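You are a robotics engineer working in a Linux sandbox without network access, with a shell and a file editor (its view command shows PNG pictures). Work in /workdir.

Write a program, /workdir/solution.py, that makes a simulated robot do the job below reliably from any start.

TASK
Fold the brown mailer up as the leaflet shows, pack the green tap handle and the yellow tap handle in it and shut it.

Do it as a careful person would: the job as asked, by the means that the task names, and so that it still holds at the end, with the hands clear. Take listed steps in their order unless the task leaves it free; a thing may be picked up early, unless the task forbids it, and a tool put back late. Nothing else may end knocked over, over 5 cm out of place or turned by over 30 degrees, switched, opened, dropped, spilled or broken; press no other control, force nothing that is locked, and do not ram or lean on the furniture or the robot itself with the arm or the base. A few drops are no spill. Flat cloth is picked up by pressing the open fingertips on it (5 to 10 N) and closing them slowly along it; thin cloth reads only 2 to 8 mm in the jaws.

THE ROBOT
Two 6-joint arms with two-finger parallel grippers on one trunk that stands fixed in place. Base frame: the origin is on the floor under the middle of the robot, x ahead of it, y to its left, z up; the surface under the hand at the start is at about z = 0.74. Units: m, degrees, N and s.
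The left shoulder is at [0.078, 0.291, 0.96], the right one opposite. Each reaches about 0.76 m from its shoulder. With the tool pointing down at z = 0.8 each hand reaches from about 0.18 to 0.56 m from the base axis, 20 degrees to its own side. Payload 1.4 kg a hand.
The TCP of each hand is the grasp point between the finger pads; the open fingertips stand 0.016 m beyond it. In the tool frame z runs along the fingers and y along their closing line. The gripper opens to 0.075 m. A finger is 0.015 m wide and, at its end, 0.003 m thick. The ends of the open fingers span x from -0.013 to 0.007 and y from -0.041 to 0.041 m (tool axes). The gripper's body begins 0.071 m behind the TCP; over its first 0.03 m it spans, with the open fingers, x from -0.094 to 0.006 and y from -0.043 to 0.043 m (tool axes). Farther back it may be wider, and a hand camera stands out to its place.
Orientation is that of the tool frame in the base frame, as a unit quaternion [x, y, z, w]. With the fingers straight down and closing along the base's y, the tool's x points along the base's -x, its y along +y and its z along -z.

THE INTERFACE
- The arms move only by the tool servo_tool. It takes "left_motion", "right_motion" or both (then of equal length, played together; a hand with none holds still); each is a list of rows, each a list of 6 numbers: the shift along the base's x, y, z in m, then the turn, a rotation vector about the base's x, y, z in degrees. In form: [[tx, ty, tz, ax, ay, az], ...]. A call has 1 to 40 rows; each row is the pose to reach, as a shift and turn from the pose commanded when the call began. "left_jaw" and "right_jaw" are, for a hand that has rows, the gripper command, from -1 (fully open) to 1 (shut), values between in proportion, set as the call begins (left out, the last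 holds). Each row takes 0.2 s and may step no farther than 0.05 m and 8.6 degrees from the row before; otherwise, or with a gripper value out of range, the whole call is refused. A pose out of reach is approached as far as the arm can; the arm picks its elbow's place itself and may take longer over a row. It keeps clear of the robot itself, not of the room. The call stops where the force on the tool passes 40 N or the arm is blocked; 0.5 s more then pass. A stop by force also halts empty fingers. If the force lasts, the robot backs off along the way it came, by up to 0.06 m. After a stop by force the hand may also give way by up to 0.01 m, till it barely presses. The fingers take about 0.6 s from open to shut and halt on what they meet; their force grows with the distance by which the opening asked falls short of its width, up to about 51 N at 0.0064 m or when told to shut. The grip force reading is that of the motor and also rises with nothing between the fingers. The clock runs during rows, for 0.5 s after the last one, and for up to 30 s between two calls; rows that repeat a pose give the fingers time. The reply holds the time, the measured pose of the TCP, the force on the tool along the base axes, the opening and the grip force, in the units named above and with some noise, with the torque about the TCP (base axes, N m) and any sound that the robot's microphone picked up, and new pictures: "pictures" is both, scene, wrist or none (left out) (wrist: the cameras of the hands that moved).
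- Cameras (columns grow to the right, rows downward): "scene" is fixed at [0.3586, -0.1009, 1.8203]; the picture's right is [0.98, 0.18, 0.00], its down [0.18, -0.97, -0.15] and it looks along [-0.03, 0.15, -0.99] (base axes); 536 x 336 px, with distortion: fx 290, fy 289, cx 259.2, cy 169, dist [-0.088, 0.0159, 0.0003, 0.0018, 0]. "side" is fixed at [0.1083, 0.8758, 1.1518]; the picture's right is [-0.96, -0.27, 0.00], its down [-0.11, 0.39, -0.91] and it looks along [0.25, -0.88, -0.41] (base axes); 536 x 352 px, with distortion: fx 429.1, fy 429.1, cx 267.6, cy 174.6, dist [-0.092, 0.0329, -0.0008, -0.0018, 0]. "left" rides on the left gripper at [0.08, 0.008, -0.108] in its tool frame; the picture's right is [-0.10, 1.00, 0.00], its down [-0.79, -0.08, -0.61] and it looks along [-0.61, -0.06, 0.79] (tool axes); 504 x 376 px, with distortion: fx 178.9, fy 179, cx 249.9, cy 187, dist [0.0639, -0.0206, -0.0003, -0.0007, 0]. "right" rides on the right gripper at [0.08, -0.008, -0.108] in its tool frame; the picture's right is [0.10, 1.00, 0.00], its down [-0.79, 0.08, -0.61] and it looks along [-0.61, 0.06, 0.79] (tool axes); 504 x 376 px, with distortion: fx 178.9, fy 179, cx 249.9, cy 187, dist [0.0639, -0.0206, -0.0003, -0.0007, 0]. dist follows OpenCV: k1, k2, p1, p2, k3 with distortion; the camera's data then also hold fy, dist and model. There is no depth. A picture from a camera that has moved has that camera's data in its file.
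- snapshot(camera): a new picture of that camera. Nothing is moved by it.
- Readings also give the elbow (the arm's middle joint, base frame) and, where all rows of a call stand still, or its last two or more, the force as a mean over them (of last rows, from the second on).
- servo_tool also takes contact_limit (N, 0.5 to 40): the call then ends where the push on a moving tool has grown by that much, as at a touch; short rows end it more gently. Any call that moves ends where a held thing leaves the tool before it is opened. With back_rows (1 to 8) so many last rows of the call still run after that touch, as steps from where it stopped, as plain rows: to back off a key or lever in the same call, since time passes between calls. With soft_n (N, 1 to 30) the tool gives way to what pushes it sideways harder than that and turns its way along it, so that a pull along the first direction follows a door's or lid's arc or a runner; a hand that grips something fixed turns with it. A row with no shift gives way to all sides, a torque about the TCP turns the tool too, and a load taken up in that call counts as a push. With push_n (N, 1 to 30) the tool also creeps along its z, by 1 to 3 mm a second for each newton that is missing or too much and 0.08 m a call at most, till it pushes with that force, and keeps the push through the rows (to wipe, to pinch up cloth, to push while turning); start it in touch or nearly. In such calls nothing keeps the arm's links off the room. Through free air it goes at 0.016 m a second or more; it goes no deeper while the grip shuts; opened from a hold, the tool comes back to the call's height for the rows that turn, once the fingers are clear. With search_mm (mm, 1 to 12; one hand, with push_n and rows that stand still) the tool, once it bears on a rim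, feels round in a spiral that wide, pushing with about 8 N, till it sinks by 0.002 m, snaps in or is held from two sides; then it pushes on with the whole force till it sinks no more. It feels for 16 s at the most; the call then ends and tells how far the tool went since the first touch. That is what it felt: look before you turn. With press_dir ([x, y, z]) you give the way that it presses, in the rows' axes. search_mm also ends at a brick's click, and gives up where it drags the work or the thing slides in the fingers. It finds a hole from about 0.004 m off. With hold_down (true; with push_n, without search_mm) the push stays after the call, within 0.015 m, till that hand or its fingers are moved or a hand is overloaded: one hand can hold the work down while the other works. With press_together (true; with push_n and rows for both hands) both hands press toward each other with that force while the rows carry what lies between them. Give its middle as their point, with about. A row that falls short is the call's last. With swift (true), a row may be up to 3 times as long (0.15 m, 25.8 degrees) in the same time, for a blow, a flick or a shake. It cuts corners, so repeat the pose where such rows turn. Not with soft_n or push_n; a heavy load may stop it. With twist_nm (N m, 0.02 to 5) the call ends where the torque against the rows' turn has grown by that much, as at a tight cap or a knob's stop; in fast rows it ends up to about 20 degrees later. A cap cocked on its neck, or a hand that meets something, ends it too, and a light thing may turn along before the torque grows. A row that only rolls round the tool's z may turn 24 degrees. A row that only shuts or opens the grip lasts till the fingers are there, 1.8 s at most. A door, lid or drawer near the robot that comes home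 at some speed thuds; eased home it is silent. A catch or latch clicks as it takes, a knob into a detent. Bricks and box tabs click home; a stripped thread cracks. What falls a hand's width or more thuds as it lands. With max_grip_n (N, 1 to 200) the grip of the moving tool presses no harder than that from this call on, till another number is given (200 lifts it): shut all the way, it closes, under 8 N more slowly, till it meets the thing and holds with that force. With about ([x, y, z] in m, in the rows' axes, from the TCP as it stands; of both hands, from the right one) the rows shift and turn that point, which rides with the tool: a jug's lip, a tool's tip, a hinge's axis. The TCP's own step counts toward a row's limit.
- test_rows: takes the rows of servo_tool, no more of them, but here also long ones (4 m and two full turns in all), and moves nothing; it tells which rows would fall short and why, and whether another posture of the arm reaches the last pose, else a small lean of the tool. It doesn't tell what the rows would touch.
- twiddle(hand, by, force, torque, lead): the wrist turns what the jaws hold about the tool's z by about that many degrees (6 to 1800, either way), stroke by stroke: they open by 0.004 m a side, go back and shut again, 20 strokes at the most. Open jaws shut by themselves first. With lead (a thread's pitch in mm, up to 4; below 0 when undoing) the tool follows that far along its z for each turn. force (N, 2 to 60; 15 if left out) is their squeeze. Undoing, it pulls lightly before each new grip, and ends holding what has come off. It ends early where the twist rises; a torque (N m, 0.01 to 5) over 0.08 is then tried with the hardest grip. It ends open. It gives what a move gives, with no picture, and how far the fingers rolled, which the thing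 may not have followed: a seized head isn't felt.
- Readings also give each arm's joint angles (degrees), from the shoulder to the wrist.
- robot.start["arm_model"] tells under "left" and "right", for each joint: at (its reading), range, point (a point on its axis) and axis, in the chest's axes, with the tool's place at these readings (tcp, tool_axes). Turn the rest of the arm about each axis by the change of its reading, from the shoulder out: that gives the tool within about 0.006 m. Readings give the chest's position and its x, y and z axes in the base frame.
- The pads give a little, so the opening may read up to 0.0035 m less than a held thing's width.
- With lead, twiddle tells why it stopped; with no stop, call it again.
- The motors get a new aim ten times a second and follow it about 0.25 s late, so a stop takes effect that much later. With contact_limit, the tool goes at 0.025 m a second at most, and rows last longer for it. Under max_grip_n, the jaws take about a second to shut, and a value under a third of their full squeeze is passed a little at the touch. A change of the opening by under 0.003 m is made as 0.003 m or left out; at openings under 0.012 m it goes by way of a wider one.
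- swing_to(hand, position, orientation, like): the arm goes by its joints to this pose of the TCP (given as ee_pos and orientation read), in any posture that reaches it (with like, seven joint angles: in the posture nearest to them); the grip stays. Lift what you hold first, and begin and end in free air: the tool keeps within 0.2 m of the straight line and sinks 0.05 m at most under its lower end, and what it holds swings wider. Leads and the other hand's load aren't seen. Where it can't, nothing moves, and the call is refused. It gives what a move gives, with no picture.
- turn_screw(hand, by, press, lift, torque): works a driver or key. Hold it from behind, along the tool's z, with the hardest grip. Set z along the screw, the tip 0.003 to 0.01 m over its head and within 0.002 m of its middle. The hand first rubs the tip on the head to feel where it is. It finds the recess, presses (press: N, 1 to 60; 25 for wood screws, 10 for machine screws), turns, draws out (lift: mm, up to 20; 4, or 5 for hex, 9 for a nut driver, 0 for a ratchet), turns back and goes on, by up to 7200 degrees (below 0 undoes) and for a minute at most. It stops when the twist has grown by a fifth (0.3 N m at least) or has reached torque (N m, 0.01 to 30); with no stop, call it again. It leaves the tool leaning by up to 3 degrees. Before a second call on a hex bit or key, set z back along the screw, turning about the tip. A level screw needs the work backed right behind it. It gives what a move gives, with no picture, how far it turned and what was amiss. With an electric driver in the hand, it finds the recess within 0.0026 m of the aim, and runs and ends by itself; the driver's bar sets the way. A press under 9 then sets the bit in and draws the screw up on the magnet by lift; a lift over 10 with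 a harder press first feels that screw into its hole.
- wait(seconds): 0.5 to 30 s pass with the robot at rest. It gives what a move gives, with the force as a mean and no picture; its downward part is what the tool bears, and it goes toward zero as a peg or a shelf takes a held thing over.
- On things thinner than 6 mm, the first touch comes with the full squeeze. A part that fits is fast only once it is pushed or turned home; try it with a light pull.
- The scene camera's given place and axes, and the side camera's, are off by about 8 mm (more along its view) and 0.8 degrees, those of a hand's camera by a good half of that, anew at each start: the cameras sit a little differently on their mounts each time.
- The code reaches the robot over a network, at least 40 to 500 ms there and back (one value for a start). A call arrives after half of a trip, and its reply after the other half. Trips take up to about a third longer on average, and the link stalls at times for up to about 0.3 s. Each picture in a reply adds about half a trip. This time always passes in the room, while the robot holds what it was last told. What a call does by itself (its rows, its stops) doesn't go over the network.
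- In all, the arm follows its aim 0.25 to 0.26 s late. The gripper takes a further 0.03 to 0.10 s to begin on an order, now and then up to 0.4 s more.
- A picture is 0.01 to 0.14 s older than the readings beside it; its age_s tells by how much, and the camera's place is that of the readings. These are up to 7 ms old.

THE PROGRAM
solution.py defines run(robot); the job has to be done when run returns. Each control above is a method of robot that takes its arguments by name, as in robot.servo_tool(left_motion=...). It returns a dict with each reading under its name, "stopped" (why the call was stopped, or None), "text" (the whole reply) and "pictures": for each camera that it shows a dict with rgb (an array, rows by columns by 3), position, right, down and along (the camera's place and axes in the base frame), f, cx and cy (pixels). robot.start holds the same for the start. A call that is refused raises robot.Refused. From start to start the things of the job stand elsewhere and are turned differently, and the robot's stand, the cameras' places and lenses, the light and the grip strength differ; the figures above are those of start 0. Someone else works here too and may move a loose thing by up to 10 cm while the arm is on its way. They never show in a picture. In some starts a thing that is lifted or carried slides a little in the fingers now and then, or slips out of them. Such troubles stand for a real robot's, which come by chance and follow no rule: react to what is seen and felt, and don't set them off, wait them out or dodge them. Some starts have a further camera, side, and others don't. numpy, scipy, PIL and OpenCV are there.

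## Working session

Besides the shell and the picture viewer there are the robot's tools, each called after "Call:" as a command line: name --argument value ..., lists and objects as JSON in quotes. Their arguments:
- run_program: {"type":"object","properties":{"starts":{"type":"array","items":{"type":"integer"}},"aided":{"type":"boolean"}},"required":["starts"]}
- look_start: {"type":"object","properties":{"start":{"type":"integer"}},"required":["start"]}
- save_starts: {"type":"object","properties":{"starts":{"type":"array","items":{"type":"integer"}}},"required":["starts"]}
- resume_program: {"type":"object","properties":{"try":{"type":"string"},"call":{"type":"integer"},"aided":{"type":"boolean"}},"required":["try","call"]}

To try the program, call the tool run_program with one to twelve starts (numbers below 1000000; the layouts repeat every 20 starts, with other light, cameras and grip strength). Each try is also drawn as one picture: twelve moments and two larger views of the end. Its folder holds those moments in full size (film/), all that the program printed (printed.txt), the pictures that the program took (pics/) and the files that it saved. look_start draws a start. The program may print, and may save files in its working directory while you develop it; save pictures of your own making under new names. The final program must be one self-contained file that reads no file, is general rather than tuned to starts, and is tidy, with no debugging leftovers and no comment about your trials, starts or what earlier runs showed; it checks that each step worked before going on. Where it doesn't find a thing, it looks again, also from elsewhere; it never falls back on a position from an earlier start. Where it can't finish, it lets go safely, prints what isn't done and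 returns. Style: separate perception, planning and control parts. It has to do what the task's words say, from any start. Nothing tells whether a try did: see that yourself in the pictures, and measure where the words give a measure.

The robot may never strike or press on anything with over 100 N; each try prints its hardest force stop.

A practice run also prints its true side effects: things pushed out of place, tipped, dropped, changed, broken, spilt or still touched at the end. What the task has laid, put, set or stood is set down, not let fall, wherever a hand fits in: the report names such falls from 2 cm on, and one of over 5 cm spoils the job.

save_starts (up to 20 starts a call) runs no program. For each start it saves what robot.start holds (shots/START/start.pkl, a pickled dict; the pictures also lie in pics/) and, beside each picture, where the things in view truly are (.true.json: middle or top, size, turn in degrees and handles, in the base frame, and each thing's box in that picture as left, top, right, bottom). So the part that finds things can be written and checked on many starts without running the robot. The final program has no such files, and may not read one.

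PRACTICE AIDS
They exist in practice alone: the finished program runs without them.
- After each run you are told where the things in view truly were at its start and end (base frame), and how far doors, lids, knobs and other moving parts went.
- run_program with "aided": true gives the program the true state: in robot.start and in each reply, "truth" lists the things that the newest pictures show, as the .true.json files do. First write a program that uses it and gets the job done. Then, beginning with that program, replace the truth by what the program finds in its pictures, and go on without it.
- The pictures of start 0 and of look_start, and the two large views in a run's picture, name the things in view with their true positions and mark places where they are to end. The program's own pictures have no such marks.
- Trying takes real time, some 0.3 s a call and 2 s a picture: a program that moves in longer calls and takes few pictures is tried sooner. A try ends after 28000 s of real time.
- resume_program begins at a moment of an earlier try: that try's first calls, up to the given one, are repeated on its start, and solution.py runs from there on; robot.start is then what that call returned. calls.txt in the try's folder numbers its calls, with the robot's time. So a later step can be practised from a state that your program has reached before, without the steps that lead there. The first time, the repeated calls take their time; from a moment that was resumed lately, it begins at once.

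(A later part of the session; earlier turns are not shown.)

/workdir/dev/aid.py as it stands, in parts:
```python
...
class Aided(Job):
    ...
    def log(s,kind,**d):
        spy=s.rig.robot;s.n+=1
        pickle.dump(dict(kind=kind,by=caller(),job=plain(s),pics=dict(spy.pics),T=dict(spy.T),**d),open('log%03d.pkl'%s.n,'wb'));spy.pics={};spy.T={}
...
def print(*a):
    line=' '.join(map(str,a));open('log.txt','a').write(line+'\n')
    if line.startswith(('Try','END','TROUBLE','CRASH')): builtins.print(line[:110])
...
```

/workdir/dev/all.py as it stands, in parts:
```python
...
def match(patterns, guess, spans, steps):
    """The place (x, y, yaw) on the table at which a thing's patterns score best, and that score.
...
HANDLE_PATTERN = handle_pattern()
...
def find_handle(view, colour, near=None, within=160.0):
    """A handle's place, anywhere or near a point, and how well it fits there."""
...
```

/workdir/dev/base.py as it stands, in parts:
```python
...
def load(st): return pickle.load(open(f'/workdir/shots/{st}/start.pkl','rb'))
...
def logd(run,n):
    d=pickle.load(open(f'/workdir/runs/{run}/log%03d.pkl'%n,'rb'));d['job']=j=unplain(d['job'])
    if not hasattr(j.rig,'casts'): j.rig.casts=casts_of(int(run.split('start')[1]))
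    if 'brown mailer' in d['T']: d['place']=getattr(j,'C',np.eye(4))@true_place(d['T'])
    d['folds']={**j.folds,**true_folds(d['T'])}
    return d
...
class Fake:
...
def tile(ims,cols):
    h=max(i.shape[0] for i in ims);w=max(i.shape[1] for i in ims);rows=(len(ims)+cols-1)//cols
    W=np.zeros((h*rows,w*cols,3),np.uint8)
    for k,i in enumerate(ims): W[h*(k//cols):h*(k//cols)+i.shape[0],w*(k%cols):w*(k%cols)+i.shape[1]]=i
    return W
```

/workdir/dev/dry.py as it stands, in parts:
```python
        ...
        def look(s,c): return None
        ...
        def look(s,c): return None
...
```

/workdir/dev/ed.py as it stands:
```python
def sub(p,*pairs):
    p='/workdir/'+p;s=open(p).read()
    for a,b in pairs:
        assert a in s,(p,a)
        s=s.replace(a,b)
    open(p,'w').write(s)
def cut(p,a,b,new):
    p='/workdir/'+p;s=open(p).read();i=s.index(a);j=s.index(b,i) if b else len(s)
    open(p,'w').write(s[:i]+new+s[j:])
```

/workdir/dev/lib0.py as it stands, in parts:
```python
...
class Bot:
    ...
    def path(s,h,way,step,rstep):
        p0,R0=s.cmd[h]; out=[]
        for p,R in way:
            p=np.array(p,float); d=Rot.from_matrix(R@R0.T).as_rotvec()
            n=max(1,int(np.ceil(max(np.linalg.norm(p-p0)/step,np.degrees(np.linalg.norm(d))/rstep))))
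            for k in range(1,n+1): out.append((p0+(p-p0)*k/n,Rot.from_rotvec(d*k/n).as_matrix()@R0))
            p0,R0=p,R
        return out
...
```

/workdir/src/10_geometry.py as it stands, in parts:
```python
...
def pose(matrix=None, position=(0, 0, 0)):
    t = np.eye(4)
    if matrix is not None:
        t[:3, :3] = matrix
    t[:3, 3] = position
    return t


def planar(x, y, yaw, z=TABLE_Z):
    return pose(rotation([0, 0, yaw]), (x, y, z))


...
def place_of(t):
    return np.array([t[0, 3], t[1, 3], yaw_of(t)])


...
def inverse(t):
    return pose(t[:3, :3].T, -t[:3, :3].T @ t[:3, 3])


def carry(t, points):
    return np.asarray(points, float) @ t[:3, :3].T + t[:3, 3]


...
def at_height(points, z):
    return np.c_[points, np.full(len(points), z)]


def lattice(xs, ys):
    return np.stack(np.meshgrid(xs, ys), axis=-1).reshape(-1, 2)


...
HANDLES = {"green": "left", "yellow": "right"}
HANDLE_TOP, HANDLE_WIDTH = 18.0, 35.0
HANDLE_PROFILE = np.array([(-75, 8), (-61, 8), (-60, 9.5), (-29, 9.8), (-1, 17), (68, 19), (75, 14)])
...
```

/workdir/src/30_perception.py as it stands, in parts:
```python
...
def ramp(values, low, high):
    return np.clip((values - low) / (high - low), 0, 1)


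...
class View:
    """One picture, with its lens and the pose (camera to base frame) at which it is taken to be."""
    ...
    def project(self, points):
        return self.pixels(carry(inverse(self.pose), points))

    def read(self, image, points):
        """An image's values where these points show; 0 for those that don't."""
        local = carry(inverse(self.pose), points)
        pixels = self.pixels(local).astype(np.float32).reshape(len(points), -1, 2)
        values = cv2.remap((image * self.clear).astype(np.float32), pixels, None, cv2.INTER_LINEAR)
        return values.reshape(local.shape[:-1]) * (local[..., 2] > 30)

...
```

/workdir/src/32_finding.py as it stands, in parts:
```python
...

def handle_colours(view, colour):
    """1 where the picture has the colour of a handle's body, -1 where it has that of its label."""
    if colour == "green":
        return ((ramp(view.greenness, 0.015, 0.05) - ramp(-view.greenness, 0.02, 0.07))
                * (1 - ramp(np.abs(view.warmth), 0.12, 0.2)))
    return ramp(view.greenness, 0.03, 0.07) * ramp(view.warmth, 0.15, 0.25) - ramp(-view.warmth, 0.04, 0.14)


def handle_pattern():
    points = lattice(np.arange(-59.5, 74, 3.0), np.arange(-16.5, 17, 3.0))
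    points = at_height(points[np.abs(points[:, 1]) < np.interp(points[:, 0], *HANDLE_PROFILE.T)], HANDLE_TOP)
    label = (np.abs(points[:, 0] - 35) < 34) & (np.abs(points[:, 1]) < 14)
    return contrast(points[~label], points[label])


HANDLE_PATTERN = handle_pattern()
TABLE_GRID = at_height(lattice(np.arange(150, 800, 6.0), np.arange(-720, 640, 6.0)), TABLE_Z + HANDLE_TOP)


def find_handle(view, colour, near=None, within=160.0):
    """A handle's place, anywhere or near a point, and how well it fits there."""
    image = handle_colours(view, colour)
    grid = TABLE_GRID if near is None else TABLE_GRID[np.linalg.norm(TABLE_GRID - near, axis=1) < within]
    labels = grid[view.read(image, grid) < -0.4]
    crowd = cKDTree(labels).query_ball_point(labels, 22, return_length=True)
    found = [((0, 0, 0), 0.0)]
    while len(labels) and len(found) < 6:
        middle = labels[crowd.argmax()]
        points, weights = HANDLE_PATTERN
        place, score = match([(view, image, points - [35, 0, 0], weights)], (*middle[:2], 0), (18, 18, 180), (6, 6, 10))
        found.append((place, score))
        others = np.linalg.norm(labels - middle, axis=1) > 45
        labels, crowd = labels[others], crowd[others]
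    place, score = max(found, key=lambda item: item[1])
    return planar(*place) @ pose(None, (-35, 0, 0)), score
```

View /workdir/v/s.png

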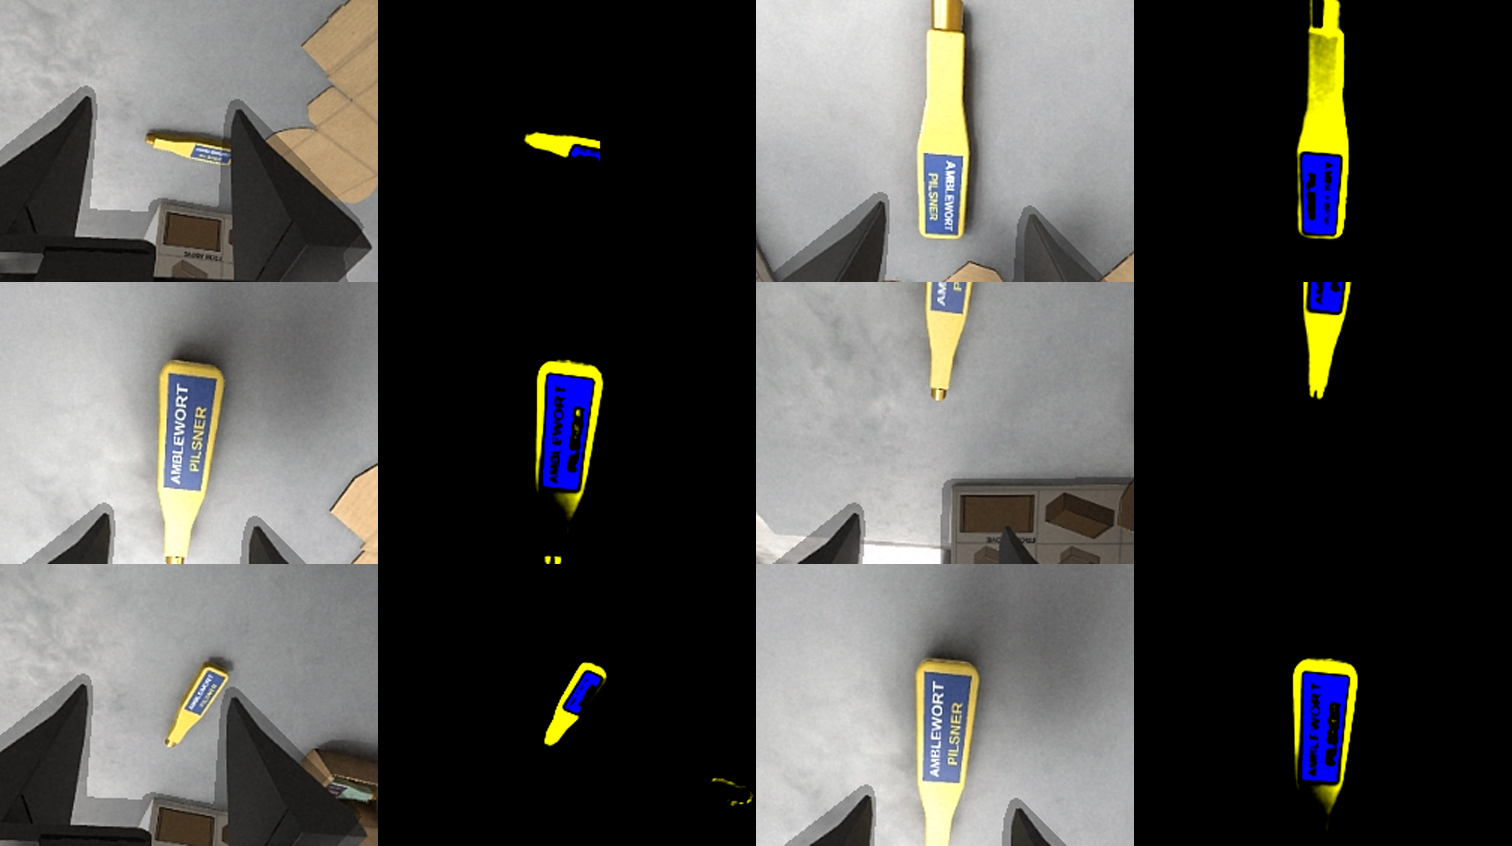

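```bash
cd /workdir; cat src/37_tracking.py; grep -h -B3 -A6 'Try 1 to pack' runs/090_start2{13,21,22}/log.txt | cut -c1-130
```

```text
NAMES = list(PANELS)


def descends(name, ancestor):
    return name is not None and (name == ancestor or descends(PANELS[name][0], ancestor))


def panel_edges(spacing=5.0):
    """Points along the outlines of all panels in the flat blank: their panels' numbers, places and directions."""
    rows = []
    for number, (_, _, _, outline) in enumerate(PANELS.values()):
        corners = np.array([c[:2] for c in outline], np.float32)
        corners = corners[::int(np.sign(cv2.contourArea(corners, oriented=True)))]
        for a, b in zip(corners, np.roll(corners, -1, axis=0)):
            count = int(np.linalg.norm(b - a) / spacing)
            rows += [(number, *(a + (b - a) * (k + 0.5) / count), *unit(b - a)) for k in range(count)]
    rows = np.array(rows)
    return rows[:, 0].astype(int), at_height(rows[:, 1:3], CARD / 2), at_height(rows[:, 3:], 0.0)


RIDES = np.array([[descends(name, ancestor) for ancestor in NAMES] for name in NAMES])
EDGE_PANELS, EDGE_POINTS, EDGE_WAYS = panel_edges()


def first_hits(poses, rays):
    """The panel that each ray from a camera meets first (-1 for none), and after how many of its lengths."""
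    origins = -np.einsum("kji,kj->ki", poses[:, :3, :3], poses[:, :3, 3])[:, None]
    ways = rays @ poses[:, :3, :3]
    lengths = (CARD / 2 - origins[..., 2]) / (ways[..., 2] + 1e-9)
    met = panel_at(origins + lengths[..., None] * ways) == np.arange(len(poses))[:, None]
    lengths = np.where(met & (lengths > 0), lengths, np.inf)
    return np.where(np.isfinite(lengths.min(axis=0)), lengths.argmin(axis=0), -1), lengths.min(axis=0)


class Sketch:
    """The edges of some of the mailer's panels as they should show in a view."""

    def __init__(self, view, mailer, folds, shown):
        self.view = view
        self.poses = poses = mailer @ np.array(list(panel_poses(folds).values()))
        chosen = shown[EDGE_PANELS]
        panels = EDGE_PANELS[chosen]
        turns = poses[panels, :3, :3]
        points = np.einsum("nij,nj->ni", turns, EDGE_POINTS[chosen]) + poses[panels, :3, 3]
        ways = np.einsum("nij,nj->ni", turns, EDGE_WAYS[chosen])
        across = np.cross(unit(points), ways) * np.sign((points * turns[:, :, 2]).sum(axis=1, keepdims=True))
        outward, distances = -unit(across), np.linalg.norm(points, axis=1)
        points += turns[:, :, 2] * CARD / 2 * np.clip(4 * (outward * turns[:, :, 2]).sum(axis=1, keepdims=True), -1, 1)
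        cover, lengths = first_hits(poses, points)
        beyond, _ = first_hits(poses, points + outward * (2 + 1.5 * distances / view.focal[0])[:, None])
        alike = np.abs((poses[beyond, :3, 2] * turns[:, :, 2]).sum(axis=1)) > cos(15)
        pixels = view.pixels(points)
        keep = ((points[:, 2] > 0.5 * distances) & (np.linalg.norm(across, axis=1) > 0.3)
                & ((cover == panels) | (lengths > 1 - 4 / distances)) & ((beyond < 0) | ~alike)
                & (sample(view.clear.astype(np.float32), pixels) > 0.9))
        self.panels, self.points, self.outward = panels[keep], points[keep], outward[keep]
        self.pixels, self.normals = image_normals(view, self.points, ways[keep], self.outward)
        self.outermost = beyond[keep] < 0
        self.scale = np.abs(((view.pixels(self.points + self.outward) - self.pixels) * self.normals).sum(axis=1))

    def sharpness(self, offsets):
        """How clearly the picture has an edge so many pixels beside each point."""
        line = self.pixels[:, None] + self.normals[:, None] * offsets[..., None]
        slopes = cv2.remap(self.view.slopes, line.astype(np.float32), None, cv2.INTER_LINEAR)
        colour, shade = np.moveaxis((slopes.reshape(*line.shape, 2) * self.normals[:, None, None]).sum(axis=3), 2, 0)
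        return np.where(self.outermost[:, None], -colour / 0.05, np.abs(shade) / 0.06)

    def score(self):
        """Above 0 as far as the picture has these edges, below 0 as far as it has not."""
        if not len(self.points):
            return 0.0
        sharpness = self.sharpness(np.maximum(self.scale, 0.7)[:, None] * [-1, 0, 1]).max(axis=1)
        return (np.clip(sharpness, 0, 1) - 0.5) @ (np.minimum(self.scale, 0.7) * np.where(self.outermost, 1, 0.6))

    def offsets(self, reach):
        """How many mm outside of each point the picture's edge is, and the weight of that."""
        steps = np.linspace(-1, 1, 21)
        span = np.maximum(reach * self.scale, 1.5)
        share, height, k = strongest(self.sharpness(span[:, None] * steps) * (1 - 0.4 * steps ** 2), steps)
        weight = ramp(height, 0.3, 0.9) * (np.abs(share) < 0.85) * np.where(self.outermost, 1, 0.4)
        return share * span / self.scale, weight / (1.5 ** 2 + (0.8 / self.scale) ** 2)


CREASES = [(np.array([*point, CARD / 2]), np.array([*axis, 0.0])) for _, point, axis, _ in list(PANELS.values())[1:]]
ALL_PANELS = np.ones(len(NAMES), bool)
SIGHT_NOISE = np.array([0.6, 0.6, 0.6, 1.2, 1.2, 1.2])


def twist(point, axis):
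    """The turn and the shift that a degree about an axis through this point makes."""
    return np.radians(np.r_[axis, np.cross(point, axis)])


FOLD_RANGES = {"front": (-3, 104), "back": (-3, 104), "lid": (-75, 98), "tuck": (-15, 120), "ear": (-20, 110),
               "wing": (-15, 130), "outer": (-3, 98), "top": (-6, 102), "inner": (-9, 112)}


class Tracker:
    """Fits the mailer's place and folds to some views of it, and allows for small errors of the hands' cameras."""

    def __init__(self, views, place, folds, locked):
        self.views = views
        self.prior = np.r_[place_of(place), [folds[name] for name in NAMES[1:]], np.zeros(6 * len(views))]
        self.x = self.prior.copy()
        self.spread = np.r_[30, 30, 10, np.where(np.isin(NAMES[1:], list(locked)), 0.01, 4.0),
                            np.concatenate([SIGHT_NOISE * (0.1 if v.joints is None else 1) for v in views])]
        self.errors = np.arange(2 + len(NAMES), len(self.x)).reshape(-1, 6)

    @property
    def place(self):
        return planar(*self.x[:3])

    @property
    def folds(self):
        return dict(zip(NAMES[1:], self.x[3:]))

    def sketches(self, shown):
        return [Sketch(view, pose(None, error[3:]) @ turn_about(SIGHT_PIVOT, error[:3]) @ inverse(view.pose) @ self.place,
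                       self.folds, shown) for view, error in zip(self.views, self.x[self.errors])]

    def score(self, shown):
        return sum(sketch.score() for sketch in self.sketches(shown))

    def jacobian(self, sketch, errors):
        """How far each edge point moves outward for a mm or a degree of each unknown."""
        mailer, turn = sketch.poses[0], inverse(sketch.view.pose)[:3, :3]
        twists = np.zeros((len(self.x), 6))
        twists[:2, 3:], twists[2] = turn.T[:2], twist(mailer[:3, 3], turn[:, 2])
        twists[3:2 + len(NAMES)] = [twist(carry(t, point), t[:3, :3] @ axis)
                                    for t, (point, axis) in zip(sketch.poses[1:], CREASES)]
        twists[errors] = np.vstack([[twist(SIGHT_PIVOT, axis) for axis in np.eye(3)], np.eye(6)[3:]])
        jacobian = np.c_[np.cross(sketch.points, sketch.outward), sketch.outward] @ twists.T
        jacobian[:, 2:2 + len(NAMES)] *= RIDES[sketch.panels]
        return jacobian

    def refine(self, reaches, shown):
        """Draws the edges of these panels to the nearest ones in the pictures, within so many mm."""
        for reach in reaches:
            parts = [(self.jacobian(sketch, errors), *sketch.offsets(reach))
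                     for sketch, errors in zip(self.sketches(shown), self.errors) if len(sketch.points)]
            if not parts:
                return
            jacobian, offsets, weights = map(np.concatenate, zip(*parts))
            step = np.zeros(len(self.x))
            for tolerance in (reach, reach / 2, reach / 3, reach / 3):
                trust = jacobian.T * weights / (1 + ((offsets - jacobian @ step) / max(tolerance, 1.5)) ** 2) / 3
                step = np.linalg.solve(trust @ jacobian + np.diag(self.spread ** -2.0),
                                       trust @ offsets + (self.prior - self.x) / self.spread ** 2)
            self.x += step

    def seek(self, spans):
        """Goes to the place round about at which the card's colour fills the mailer's outline best."""
        patterns = []
        for sketch in self.sketches(ALL_PANELS):
            points, outward = sketch.points[sketch.outermost][::3], sketch.outward[sketch.outermost][::3]
            if len(points) > 5:
                points, weights = contrast(*(carry(inverse(sketch.poses[0]), points + way * outward) for way in (-9, 9)))
                patterns.append((sketch.view, sketch.view.card, points, weights * len(points)))
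        if patterns:
            self.x[:3] = match(patterns, self.x[:3], spans, (12, 12, 5))[0]

    def scan(self, name):
        """Sets a fold to the angle at which the pictures have the most of the edges that turn with it."""
        k, angles, scores = 2 + NAMES.index(name), np.arange(*FOLD_RANGES[name.split()[-1]], 2.5), []
        for self.x[k] in angles:
            scores.append(self.score(RIDES[:, k - 2]) - 3 * min(abs(self.x[k] - self.prior[k]) / 20, 1))
        self.x[k], self.spread[k] = angles[np.argmax(scores)], 20.0
        self.prior[k] = self.x[k]


def track(views, place, folds, doubtful, locked):
    """The mailer's place and folds, and how well they fit. Doubtful folds may stand at any angle."""
    doubtful = [name for name in NAMES if name in doubtful and name not in locked]
    shown = np.array([name not in locked or not name.endswith(("ear", "inner")) for name in NAMES])
    sure = shown & ~RIDES[:, np.isin(NAMES, doubtful) & (len(doubtful) < 4)].any(axis=1)
    near, far = (Tracker(views, place, folds, locked) for _ in range(2))
    far.seek((110, 110, 30))
    for tracker in (near, far):
        tracker.refine((10, 6, 4), sure)
    tracker = max(near, far, key=lambda t: t.score(sure))
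    for name in doubtful:
        tracker.scan(name)
    tracker.refine((6, 4, 3), shown)
    return tracker.place, tracker.folds, tracker.score(shown)
51 yellow [393.0, -418.0, 0.0] off [-9.9, -7.1, -1.2]
52 yellow [398.0, -415.0, 0.0] off [-5.4, -4.1, -1.2]
  pinch the yellow handle 0.0
Try 1 to pack the handles: the right fingers did not get hold of the yellow handle.
  at ['pack_handles:1983', 'move_handle:1946', 'pick:1930', 'pinch:2473', 'pinch:1835']
  state B=89 F=90 lid=-34 Rbe=89 Rfe=89 Ro=90 Rt=84 Ri=96 Rw=23
54 take_stock c754 [434.0, 1.5, 2.6] d[0, 0, 0] e[0.5, -0.3, -0.6] fit333  | 
55 pack_handles c757 [434.2, 1.6, 2.6] d[0, 0, 0] e[0.7, -0.2, -0.6] fit333  | 
56 green [454.0, -1.0, -85.0] off [1.1, -2.6, 1.8]
57 pack_handles c761 [434.2, 1.6, 2.6] d[0, 0, 0] e[0.6, -0.2, -0.6] fit333  | 
--
  pinch the green handle 35.5
  regauge green 9.5 true [5.6 1.3] o 35.5
  STOP stopped in row 8 (left hand): the held thing left the tool; the commanded pose is now the measured o
Try 1 to pack the handles: the green handle has slipped out of the fingers.
  at ['pack_handles:1983', 'move_handle:1951']
  state B=89 F=89 lid=-33 Lbe=89 Lfe=89 Lo=90 Lt=82 Li=97 Rfe=89 Ri=96
46 take_stock c717 [435.6, -1.0, 4.0] d[0, 0, 0] e[0.1, 0.8, -0.3] fit335  | 
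47 pack_handles c720 [435.7, -1.0, 4.1] d[0, 0, 0] e[0.2, 0.8, -0.3] fit333  | 
48 green [399.0, 371.0, -15.0] off [-5.4, -3.7, 2.7]
49 green [394.0, 380.0, -21.0] off [-10.2, 5.9, -3.6]
--
45 green [396.0, 422.0, -4.0] off [-0.2, 6.6, -4.2]
46 green [400.0, 415.0, 0.0] off [4.2, -0.2, -0.4]
  pinch the green handle 0.0
Try 1 to pack the handles: the left fingers did not get hold of the green handle.
  at ['pack_handles:1983', 'move_handle:1946', 'pick:1930', 'pinch:2473', 'pinch:1835']
  state B=89 F=89 Lbe=89 Lfe=89 Lo=90 Lt=83 Li=96
48 take_stock c725 [428.4, -30.0, 2.1] d[0, 0, 0] e[-1.5, -1.7, -0.3] fit341  | 
49 pack_handles c728 [428.5, -30.1, 2.1] d[0, 0, 0] e[-1.4, -1.8, -0.3] fit335  | 
50 green [417.0, 494.0, 5.0] off [6.6, -1.2, 0.6]
51 green [413.0, 498.0, 2.0] off [2.0, 2.6, -1.9]
```

```bash
cd /workdir/runs; for r in 090_start2{13,15,16,17,18,19,21,22,23,24,25}; do grep -E '^  c[0-9]+ [lr] ' $r/log.txt | awk -v r=${r: -3} '/ o20/&&/p.?[01],-?2,-1/{n=1;s=r" "$2} n>0{s=s" | "$3" "$4; if(n==3||n==4){for(i=6;i<=NF;i++) if($i~/^[LR][ti]=/) s=s" "$i}; n++; if(n==6){print s;n=0}}'; done
```

```text
213 l | -8,105,65 m2,-1,6 | -9,102,61 m4,1,8 | -12,93,47 m7,6,15 Lt=83 Li=37 | -14,99,35 m9,1,17 Lt=98 Li=44 | -11,96,48 m6,2,5
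213 r | -7,106,64 m1,3,7 | -8,101,58 m3,-2,10 | -13,95,45 m8,-4,17 Rt=99 Ri=22 | -18,97,33 m13,-2,20 Ri=41 | -12,96,43 m7,-2,9
215 l | -9,109,64 m3,-5,7 | -17,106,53 m12,-3,15 | -17,107,50 m12,-7,12 | -17,109,49 m12,-9,4 | -15,109,51 m10,-10,2
215 l | -11,108,62 m6,-4,9 | -30,112,39 m26,-5,29 | -35,117,23 m33,-12,38 | -35,125,13 m34,-20,39 | -27,118,22 m25,-15,30
215 l | -10,108,61 m6,-3,10 | -31,113,36 m27,-5,32 | -36,120,18 m34,-14,43 | -34,122,14 m33,-16,39 | -31,121,18 m30,-17,35
216 l | -7,106,66 m1,-2,4 | -9,102,61 m3,0,7 | -13,93,46 m8,6,15 Lt=83 Li=39 | -16,97,33 m10,3,19 Lt=98 Li=44 | -12,95,47 m7,4,6
216 r | -7,103,66 m2,0,4 | -9,97,60 m3,-5,9 | -13,94,46 m7,-5,16 Rt=99 Ri=14 | -15,98,37 m10,-2,16 Ri=36 | -11,96,48 m6,-2,5
217 l | -7,108,64 m2,-4,6 | -10,107,59 m5,-4,9 | -10,106,55 m6,-6,6 Lt=38 | -11,105,50 m6,-5,3 Lt=90 Li=17 | -9,102,53 m4,-3,0
217 r | -7,105,65 m1,1,6 | -7,98,59 m2,-4,10 | -10,94,46 m5,-5,15 Rt=99 Ri=11 | -11,97,42 m6,-2,11 Ri=22 | -7,97,51 m2,-1,2
218 l | -7,108,65 m2,-4,6 | -10,106,60 m5,-3,8 | -13,102,52 m8,-3,9 Lt=83 Li=20 | -13,105,50 m8,-5,3 Lt=96 | -11,105,52 m7,-5,1
218 r | -9,103,66 m3,0,4 | -11,97,59 m6,-5,9 | -13,96,45 m8,-3,17 Rt=100 Ri=19 | -16,99,35 m11,0,18 Ri=38 | -12,97,46 m7,-1,7
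219 l | -7,110,63 m2,-6,8 | -14,109,57 m10,-6,11 | -18,101,54 m13,0,7 | -18,103,54 m13,-2,-1 | -16,103,54 m11,-4,-2
219 l | -9,108,63 m4,-3,7 | -12,107,59 m7,-3,9 | -12,103,51 m7,-3,10 Lt=84 | -12,105,48 m7,-4,4 Lt=98 | -11,105,51 m7,-5,2
219 r | -5,104,69 m0,0,2 | -7,96,61 m2,-7,7 | -9,94,45 m5,-4,17 Rt=99 Ri=18 | -15,96,36 m10,-3,16 Ri=33 | -11,97,46 m7,-1,7
221 l | -4,109,63 m-1,-5,7 | -8,107,58 m3,-5,10 | -14,102,50 m9,-2,11 Lt=91 Li=22 | -14,105,49 m9,-5,3 | -11,98,53 m6,1,0
221 r | -7,104,65 m1,1,6 | -8,98,58 m3,-5,10 | -15,95,44 m10,-4,18 Rt=99 Ri=21 | -22,97,30 m17,-2,23 Ri=44 | -16,96,42 m12,-2,11
222 l | -7,108,65 m1,-4,6 | -9,107,60 m4,-4,9 | -14,102,51 m9,-3,10 Lt=92 Li=25 | -14,105,49 m9,-5,3 Lt=98 | -13,104,52 m8,-5,1
222 r | -6,103,68 m0,0,3 | -9,98,61 m4,-4,7 | -13,96,43 m7,-3,19 Rt=100 Ri=21 | -17,99,34 m12,0,19 Ri=38 | -13,97,45 m8,-1,8
223 l | -8,103,67 m2,1,3 | -10,96,61 m5,6,7 | -12,94,46 m7,6,15 Lt=99 Li=13 | -13,97,42 m8,3,11 Li=24 | -8,96,50 m3,3,3
223 r | -7,102,68 m1,-2,3 | -11,95,60 m6,-7,8 | -16,93,44 m11,-5,18 Rt=100 Ri=19 | -17,97,36 m12,-2,16 Ri=35 | -13,96,46 m8,-3,7
224 l | -5,108,66 m0,-4,5 | -9,107,60 m4,-4,9 | -9,102,52 m4,-2,9 Lt=85 Li=21 | -9,104,50 m5,-4,3 Lt=98 | -8,103,52 m4,-5,1
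224 r | -5,101,72 m-1,-3,-1 | -13,95,60 m8,-7,8 | -15,93,43 m10,-5,19 Rt=99 Ri=20 | -19,98,33 m14,-1,19 Ri=39 | -15,96,45 m10,-2,8
225 l | -8,105,68 m3,-1,3 | -9,100,62 m3,3,6 | -15,95,45 m9,4,16 Lt=81 Li=48 | -18,98,34 m13,2,18 Li=62 | -15,96,44 m9,4,9
225 r | -7,105,66 m2,1,5 | -9,97,58 m4,-5,11 | -14,95,44 m9,-4,18 Rt=100 Ri=18 | -18,98,32 m13,-1,20 Ri=41 | -14,97,44 m9,-1,8
```

```bash
cd /workdir/runs; for r in 090_start2{13,15,16,17,18,19,21,22,23,24,25}; do grep -E '^  c[0-9]+ [lr] ' $r/log.txt | awk -v r=${r: -3} '/ o20/&&/p.?[01],-?2,-1/{n=1;s=r" "$2} n>0{if(n>5)s=s" "$4; n++; if(n==14){print s;n=0}}'; done | column -t
```

```text
bash: column: command not found
```

```bash
cd /workdir/runs; for r in 090_start2{13,15,17,18,19,21,22,25}; do grep -E '^  c[0-9]+ [lr] ' $r/log.txt | awk -v r=${r: -3} '/ o20/&&/p.?[01],-?2,-1/{n=1;s=r" "$2} n>0{if(n>5)s=s" "$4; n++; if(n==14){print s;n=0}}'; done; sed -n '/== 13/,$p' 090_start217/log.txt | cut -c1-200
```

```text
213 l m5,0,7 m5,-3,8 m4,-3,8 m5,-4,5 m5,-4,7 m4,-5,5 m3,0,-2 m2,2,-4
213 r m6,1,6 m6,2,8 m6,4,8 m5,5,6 m5,6,6 m4,4,2 m3,1,-4 m2,0,-6
215 l m6,-14,3 m6,-26,1 m8,-26,5 m7,-26,2 m7,-27,1 m7,-27,1 m5,-16,-6 m0,-8,-7
215 l m19,-20,29 m22,-29,23 m20,-25,19 m17,-25,9 m15,-24,3 m11,-23,1 m7,-14,-5 m5,-9,-1
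215 l m19,-19,27 m23,-29,23 m20,-28,18 m17,-28,7 m15,-26,1 m11,-25,-1 m5,-16,-8 m3,-10,-5
217 l m4,0,3 m4,-1,5 m4,-5,7 m5,-4,7 m4,-6,6 m4,-5,3 m2,2,-4 m1,4,-6
217 r m3,-1,2 m4,1,6 m4,2,6 m4,3,4 m3,5,5 m2,4,3 m1,1,-3 m1,-1,-5
218 l m5,1,3 m5,-1,5 m5,-3,6 m4,-4,7 m3,-3,4 m3,-4,3 m0,4,-3 m-1,5,-5
218 r m8,1,6 m7,3,8 m7,5,6 m6,5,5 m5,6,4 m4,5,3 m4,2,-3 m3,0,-6
219 l m-4,-12,-1 m-5,-20,-4 m-5,-20,-14 m-6,-17,-23 m-6,-14,-30 m-7,-10,-36 m-8,-1,-43 m-9,6,-45
219 l m3,0,4 m3,-2,5 m3,-1,6 m3,-1,4 m1,-2,6 m2,-3,5 m0,2,-2 m-1,5,-4
219 r m5,0,2 m5,2,5 m5,4,9 m5,4,5 m4,5,4 m4,5,4 m3,1,-3 m3,0,-4
221 l m4,3,1 m4,1,4 m4,-1,6 m4,0,3 m3,-3,7 m3,-2,3 m2,3,-3 m1,4,-5
221 r m10,1,7 m10,3,11 m9,5,7 m8,4,6 m8,7,6 m6,4,5 m6,2,-3 m5,0,-5
222 l m5,0,5 m4,-2,5 m3,-1,1 m2,-1,-3 m2,-4,5 m3,-5,5 m0,4,-4 m-1,6,-6
222 r m6,1,4 m5,2,6 m5,4,5 m4,4,3 m4,5,3 m2,4,2 m2,1,-4 m1,0,-6
225 l m8,1,5 m7,-2,7 m7,-3,9 m6,-4,8 m5,-4,7 m6,-5,7 m5,0,0 m4,2,-2
225 r m7,1,6 m7,2,10 m6,5,7 m6,5,4 m6,7,5 m5,5,3 m5,2,-4 m4,1,-6
== 13 shut the lid call 848 t 1563
58 shut_lid c859 [364.7, 0.3, 0.2] d[3, 0, 0] e[-0.8, 0.1, 0.3] fit271  | 
59 back_box c868 [363.6, -0.5, 0.3] d[-1, -1, 0] e[-0.9, -0.7, 0.4] fit231  | 
60 lead_tuck_in c886 [362.6, -0.7, -0.6] d[-1, 0, -1] e[-1.9, -0.9, -0.5] fit101 lid=46 tuck=66 | 
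  STOP stopped in row 3 (right hand): the held thing left the tool; the commanded pose is now the measured 
61 lead_tuck_in c910 [362.8, -1.1, -0.4] d[0, 0, 0] e[-1.7, -1.3, -1.3] fit132 lid=70 tuck=116 | tuck~96/116
62 shut_lid c923 [353.5, 0.9, 2.1] d[-9, 2, 2] e[-1.0, -0.4, -0.8] fit292 lid=75 tuck=101 | tuck~96/101
Try 1 to shut the lid: the crease of the lid stands at 76 degrees.
  at ['shut_lid:2341', 'require:1839']
  state B=90 F=88 lid=75 tuck=101 Lbe=90 Lfe=89 Lo=90 Lt=82 Li=98 Lw=95 Rt=82 Rw=95
64 take_stock c939 [354.2, 1.0, 2.5] d[1, 0, 0] e[-0.3, -0.2, -0.4] fit322  | Lw~61/95
65 shut_lid c949 [353.8, 1.3, 2.1] d[0, 0, 0] e[-1.7, 0.0, -0.8] fit339  | Lw~64/95
END t 1742.9
```

```bash
cd /workdir/dev; cat > h2.py <<'E'
from base import *
import os
out=[]
for run in sorted(glob.glob('/workdir/runs/0[89][0-9]_*')):
    name=os.path.basename(run)
    if int(name[:3])<82 or not os.path.exists(run+'/log.txt'): continue
    ns=[int(l.split()[0]) for l in open(run+'/log.txt') if re.match(r'\d+ (green|yellow) ',l)]
    for n in ns:
        try: d=logd(name,n)
        except Exception as e: continue
        j=d['job'];j.rig.robot=Fake(d['pics']);c=d['colour'];h=HANDLES[c];T=d['T'].get(c+' tap handle')
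        if T is None or abs(T['centre'][2]-.75)>.005: continue
        t=j.C@planar(T['centre'][0]*1000,T['centre'][1]*1000,T['yaw'])
        for cam in d['pics']:
            if cam in(h,'scene'):
                try: v=j.look(cam)
                except Exception: continue
                out.append(dict(run=name,n=n,cam=cam,c=c,t=t,pic=d['pics'][cam],cast=j.rig.casts[cam],pose=v.pose,clear=cv2.imencode('.png',v.clear)[1]))
pickle.dump(out,open('hs.pkl','wb'));print(len(out))
E
time python3 h2.py
cat > h3.py <<'E'
from base import *
H=pickle.load(open('hs.pkl','rb'))
def vw(h):
    p=dict(h['pic']);p['rgb']=cv2.imdecode(p['rgb'],1);v=View(h['cam'],p,h['cast']);v.pose=h['pose'];v.clear=cv2.imdecode(h['clear'],0);v.raw=p['rgb'];return v
if __name__=='__main__':
  R={}
  for h in H:
    v=vw(h)
    for part,pts in dict(stem=lattice(np.arange(-50,-10,3.),[-3,0,3]),label=lattice(np.arange(10,60,3.),np.arange(-9,10,3.)),).items():
        P=carry(h['t'],at_height(pts,HANDLE_TOP))[None];ok=v.read(np.ones_like(v.grey),P)[0]>.99
        if ok.mean()>.8: R.setdefault((h['c'],part),[]).append([np.median(v.read(i,P)[0][ok]) for i in(v.warmth,v.greenness,v.grey,v.raw.max(2))])
  for k,a in R.items(): print(k,len(a));print(np.percentile(a,[0,1,5,50,95,99,100],axis=0).T.round(3))
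E
python3 h3.py
```

```text
530
('green', 'stem') 242
[[ -0.06  -0.06  -0.05  -0.03  -0.01   0.03   0.06]
 [ -0.01  -0.01   0.03   0.06   0.06   0.07   0.07]
 [ 21.92  35.26  96.32 166.84 221.55 242.1  256.42]
 [ 20.26  36.68  99.31 177.78 231.09 250.7  254.76]]
('green', 'label') 244
[[ -0.03   0.     0.02   0.04   0.06   0.07   0.1 ]
 [ -0.09  -0.07  -0.06  -0.04  -0.02   0.     0.  ]
 [ 39.67  42.85  67.61 105.   147.21 230.67 256.77]
 [ 42.52  44.87  71.15 112.04 152.84 236.66 255.  ]]
('yellow', 'stem') 199
[[ -0.04  -0.01   0.07   0.36   0.54   0.56   0.56]
 [ -0.01  -0.01   0.03   0.11   0.14   0.15   0.15]
 [ 33.16  40.76 104.14 174.44 229.22 246.69 256.85]
 [ 32.62  42.49 140.96 226.44 254.97 255.   255.  ]]
('yellow', 'label') 206
[[ -0.23  -0.18  -0.16  -0.11   0.     0.02   0.04]
 [ -0.06  -0.04  -0.04  -0.02  -0.01   0.01   0.02]
 [ 34.72  48.63  88.86 128.54 169.31 230.18 256.67]
 [ 33.5   49.08 109.26 146.64 192.51 230.74 255.  ]]
real	0m8.715s
user	0m7.907s
sys	0m0.658s
```

```bash
cd /workdir/dev; cat > h4.py <<'E'
from h3 import *
ims=[];L=[]
for h in H:
    v=vw(h)
    P=carry(h['t'],at_height(lattice(np.arange(-50,60,3.),[-3,0,3]),HANDLE_TOP))[None];ok=v.read(np.ones_like(v.grey),P)[0]>.99
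    if ok.mean()>.8: L.append((np.median(v.read(v.grey,P)[0][ok]),h))
L.sort(key=lambda a:a[0])
def crop(h):
    v=vw(h);X,Y=np.meshgrid(np.arange(-95,95,.8),np.arange(-40,40,.8));P=carry(h['t'],np.dstack([X,Y,X*0+HANDLE_TOP]))
    return np.uint8(cv2.remap(v.raw[...,::-1].copy(),v.project(P).astype(np.float32),None,cv2.INTER_LINEAR))
for c in HANDLES:
    l=[h for _,h in L if h['c']==c]
    for h in l[:6]+l[20:-20:len(l)//6][:6]+l[-12:]:
        im=crop(h);cv2.putText(im,h['run'][-3:]+h['cam'][0],(2,12),0,.4,(0,0,255));ims.append(im)
cv2.imwrite('/workdir/v/s.png',tile(ims,6))
E
python3 h4.py
```

```text
(no output)
```

View /workdir/v/s.png

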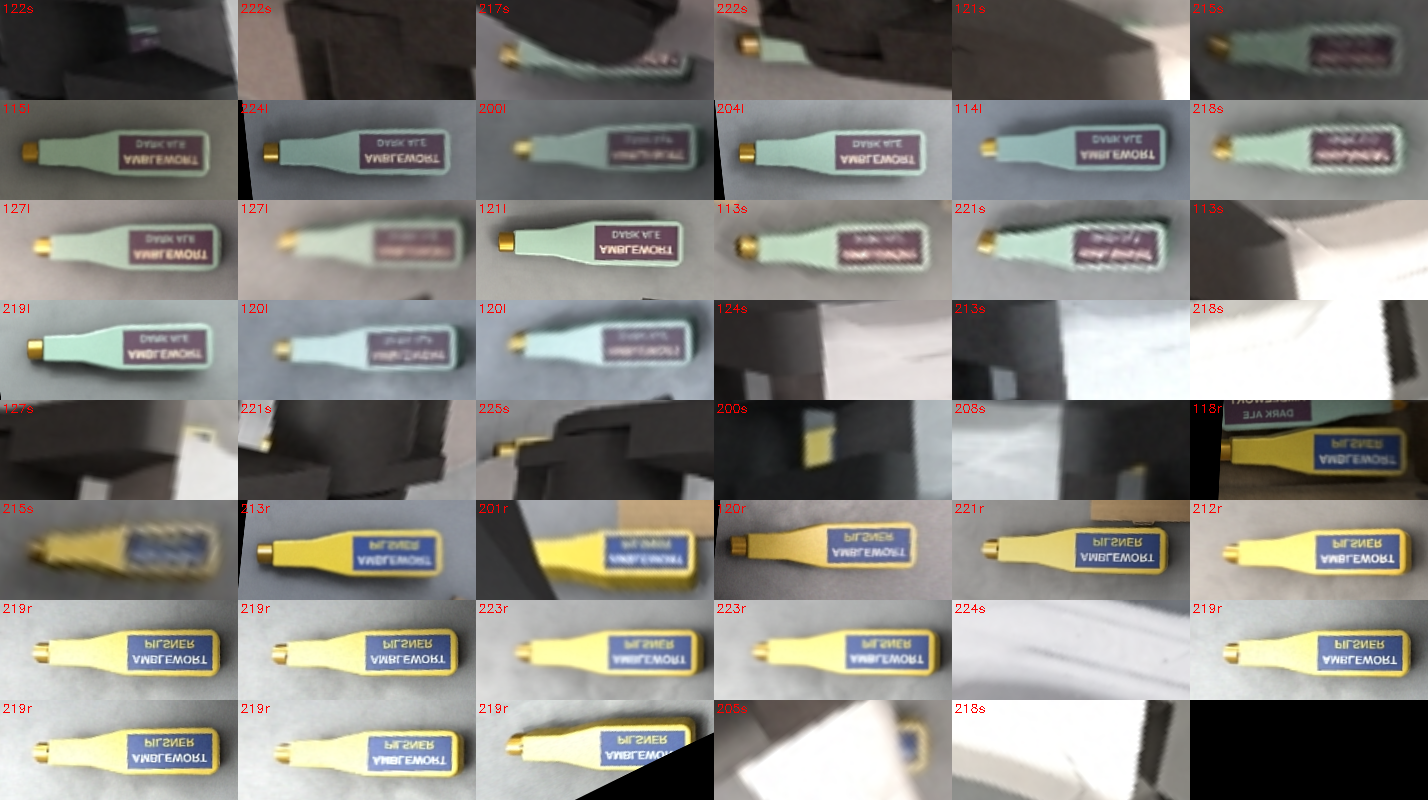

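```bash
cd /workdir/dev; cat > h5.py <<'E'
from h3 import *
import base,time
def ev(tag):
    rows=[];t0=time.time()
    for h in H:
        v=vw(h);P=carry(h['t'],HANDLE_PATTERN[0])[None];vis=v.read(np.ones_like(v.grey),P).mean()
        p,f=base.find_handle(v,h['c'],h['t'][:3,3]);e=place_of(inverse(h['t'])@p)
        rows.append((vis,f,*e,h['cam']=='scene',h['c']=='green'))
    a=np.array(rows);ok=a[:,1]>.33;bad=ok&((np.abs(a[:,2:4]).max(1)>18)|(np.abs(a[:,4])>12))
    print(tag,'found',ok.sum(),'bad',bad.sum(),'missed visible',((a[:,0]>.9)&~ok).sum(),'t',round(time.time()-t0))
    for k in np.flatnonzero(bad): print('  ',H[k]['run'],H[k]['n'],H[k]['cam'],H[k]['c'],a[k,:5].round(2))
    for g in(0,1):
      for s in (0,1):
        m=ok&~bad&(a[:,5]==s)&(a[:,6]==g)&(a[:,0]>.9);print('  green',g,'scene',s,m.sum(),'fit',np.percentile(a[m,1],[2,10,50]),'e',a[m,2:5].mean(0),a[m,2:5].std(0))
if __name__=='__main__':
    ev('old')
    def hc(view, colour):
        if colour == "green":
            return ((ramp(view.greenness, 0.012, 0.04) - ramp(-view.greenness, 0.015, 0.05)) * (1 - ramp(np.abs(view.warmth), 0.12, 0.2)))
        return ramp(view.greenness, 0.02, 0.05) * ramp(view.warmth, 0.04, 0.1) - ramp(-view.warmth, 0.03, 0.11)
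    base.handle_colours=hc;ev('new')
E
python3 h5.py
```

```text
old found 445 bad 6 missed visible 25 t 56
   082_start127 11 right yellow [   0.44    0.34   73.87    0.65 -178.98]
   088_start208 5 right yellow [   0.43    0.35   80.36   -0.67 -179.18]
   090_start219 9 right yellow [   0.57    0.37   71.64    4.87 -179.16]
   090_start219 12 right yellow [   1.      0.45   75.95    1.76 -179.91]
   090_start219 67 right yellow [   1.      0.45   76.45    3.5  -179.91]
   090_start219 68 right yellow [   1.      0.39   77.19    2.02 -178.66]
  green 0 scene 0 146 fit [0.5  0.55 0.7 ] e [-0.96 -0.91 -0.29] [5.64 4.07 0.93]
  green 0 scene 1 26 fit [0.33 0.36 0.54] e [-1.2   0.27 -0.  ] [2.16 3.4  1.58]
  green 1 scene 0 160 fit [0.37 0.43 0.67] e [ 0.44  0.47 -0.4 ] [4.62 3.79 1.57]
  green 1 scene 1 52 fit [0.4  0.5  0.55] e [-0.36 -1.07  0.35] [1.89 3.15 2.38]
new found 451 bad 4 missed visible 19 t 61
   082_start127 11 right yellow [   0.44    0.35   73.87    0.65 -178.98]
   088_start200 46 scene green [  0.56   0.43   3.    10.64 -15.54]
   088_start208 5 right yellow [   0.43    0.39   79.29    1.16 -177.93]
   090_start219 9 right yellow [   0.57    0.4    72.07    5.57 -175.41]
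  green 0 scene 0 149 fit [0.61 0.65 0.75] e [-0.38 -1.12 -0.02] [5.17 3.63 0.8 ]
  green 0 scene 1 27 fit [0.44 0.54 0.63] e [ 0.43  0.09 -0.03] [1.66 2.15 2.09]
  green 1 scene 0 165 fit [0.47 0.55 0.75] e [ 0.57  0.75 -0.47] [4.55 3.52 1.39]
  green 1 scene 1 52 fit [0.53 0.59 0.64] e [ 0.39 -0.64 -0.01] [1.85 2.28 1.99]
```

```bash
cd /workdir; cat > /tmp/e.py <<'E'
import sys;sys.path.insert(0,'/workdir/dev')
from ed import *
cut('src/32_finding.py','def handle_colours(','TABLE_GRID =','''def handle_colours(view, colour):
    """Two images: how much each pixel has the colour of a handle's body, and how much that of its label."""
    if colour == "green":
        cool = 1 - ramp(np.abs(view.warmth), 0.12, 0.2)
        return ramp(view.greenness, 0.012, 0.04) * cool, ramp(-view.greenness, 0.015, 0.05) * cool
    return ramp(view.greenness, 0.02, 0.05) * ramp(view.warmth, 0.04, 0.1), ramp(-view.warmth, 0.03, 0.11)


def handle_face():
    """Points of a handle's top, measured from the label's middle: those of the body, and those of the label."""
    points = lattice(np.arange(-59.5, 74, 3.0), np.arange(-16.5, 17, 3.0))
    points = points[np.abs(points[:, 1]) < np.interp(points[:, 0], *HANDLE_PROFILE.T)]
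    points = at_height(points, HANDLE_TOP) - LABEL_MIDDLE
    label = (np.abs(points[:, :2]) < (34, 14)).all(axis=1)
    return points[~label], points[label]


LABEL_MIDDLE = np.array([35.0, 0, 0])
HANDLE_FACE = handle_face()
''')
sub('src/32_finding.py',('''    image = handle_colours(view, colour)
''','''    body, label = handle_colours(view, colour)
    patterns = [(view, image, points, np.full(len(points), 0.5 / len(points)))
                for image, points in zip((1.3 * body - 0.3 - label, label - body), HANDLE_FACE)]
'''),("view.read(image, grid) < -0.4","view.read(label, grid) > 0.4"),('''        points, weights = HANDLE_PATTERN
        place, score = match([(view, image, points - [35, 0, 0], weights)], (*middle[:2], 0), (18, 18, 180), (6, 6, 10))
        found.append((place, score))
''','''        found.append(match(patterns, (*middle[:2], 0), (18, 18, 180), (6, 6, 10)))
'''),("pose(None, (-35, 0, 0))","pose(None, -LABEL_MIDDLE)"))
E
python3 /tmp/e.py; tail -32 src/32_finding.py; cd dev; sed -i 's/HANDLE_PATTERN\[0\]/np.vstack(HANDLE_FACE)+LABEL_MIDDLE/' h5.py; python3 -c "
from h5 import *
ev('two')"
```

```text
def handle_face():
    """Points of a handle's top, measured from the label's middle: those of the body, and those of the label."""
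    points = lattice(np.arange(-59.5, 74, 3.0), np.arange(-16.5, 17, 3.0))
    points = points[np.abs(points[:, 1]) < np.interp(points[:, 0], *HANDLE_PROFILE.T)]
    points = at_height(points, HANDLE_TOP) - LABEL_MIDDLE
    label = (np.abs(points[:, :2]) < (34, 14)).all(axis=1)
    return points[~label], points[label]


LABEL_MIDDLE = np.array([35.0, 0, 0])
HANDLE_FACE = handle_face()
TABLE_GRID = at_height(lattice(np.arange(150, 800, 6.0), np.arange(-720, 640, 6.0)), TABLE_Z + HANDLE_TOP)


def find_handle(view, colour, near=None, within=160.0):
    """A handle's place, anywhere or near a point, and how well it fits there."""
    body, label = handle_colours(view, colour)
    patterns = [(view, image, points, np.full(len(points), 0.5 / len(points)))
                for image, points in zip((1.3 * body - 0.3 - label, label - body), HANDLE_FACE)]
    grid = TABLE_GRID if near is None else TABLE_GRID[np.linalg.norm(TABLE_GRID - near, axis=1) < within]
    labels = grid[view.read(label, grid) > 0.4]
    crowd = cKDTree(labels).query_ball_point(labels, 22, return_length=True)
    found = [((0, 0, 0), 0.0)]
    while len(labels) and len(found) < 6:
        middle = labels[crowd.argmax()]
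        found.append(match(patterns, (*middle[:2], 0), (18, 18, 180), (6, 6, 10)))
        others = np.linalg.norm(labels - middle, axis=1) > 45
        labels, crowd = labels[others], crowd[others]
    place, score = max(found, key=lambda item: item[1])
    return planar(*place) @ pose(None, -LABEL_MIDDLE), score


two found 449 bad 0 missed visible 20 t 57
  green 0 scene 0 149 fit [0.58 0.63 0.74] e [-0.45 -1.06 -0.03] [5.18 3.65 0.81]
  green 0 scene 1 26 fit [0.48 0.51 0.61] e [ 0.37 -0.03  0.1 ] [1.67 2.18 2.01]
  green 1 scene 0 165 fit [0.42 0.51 0.74] e [ 0.53  0.73 -0.44] [4.57 3.62 1.41]
  green 1 scene 1 52 fit [0.49 0.56 0.6 ] e [ 0.13 -0.7   0.04] [1.84 2.48 1.82]
```

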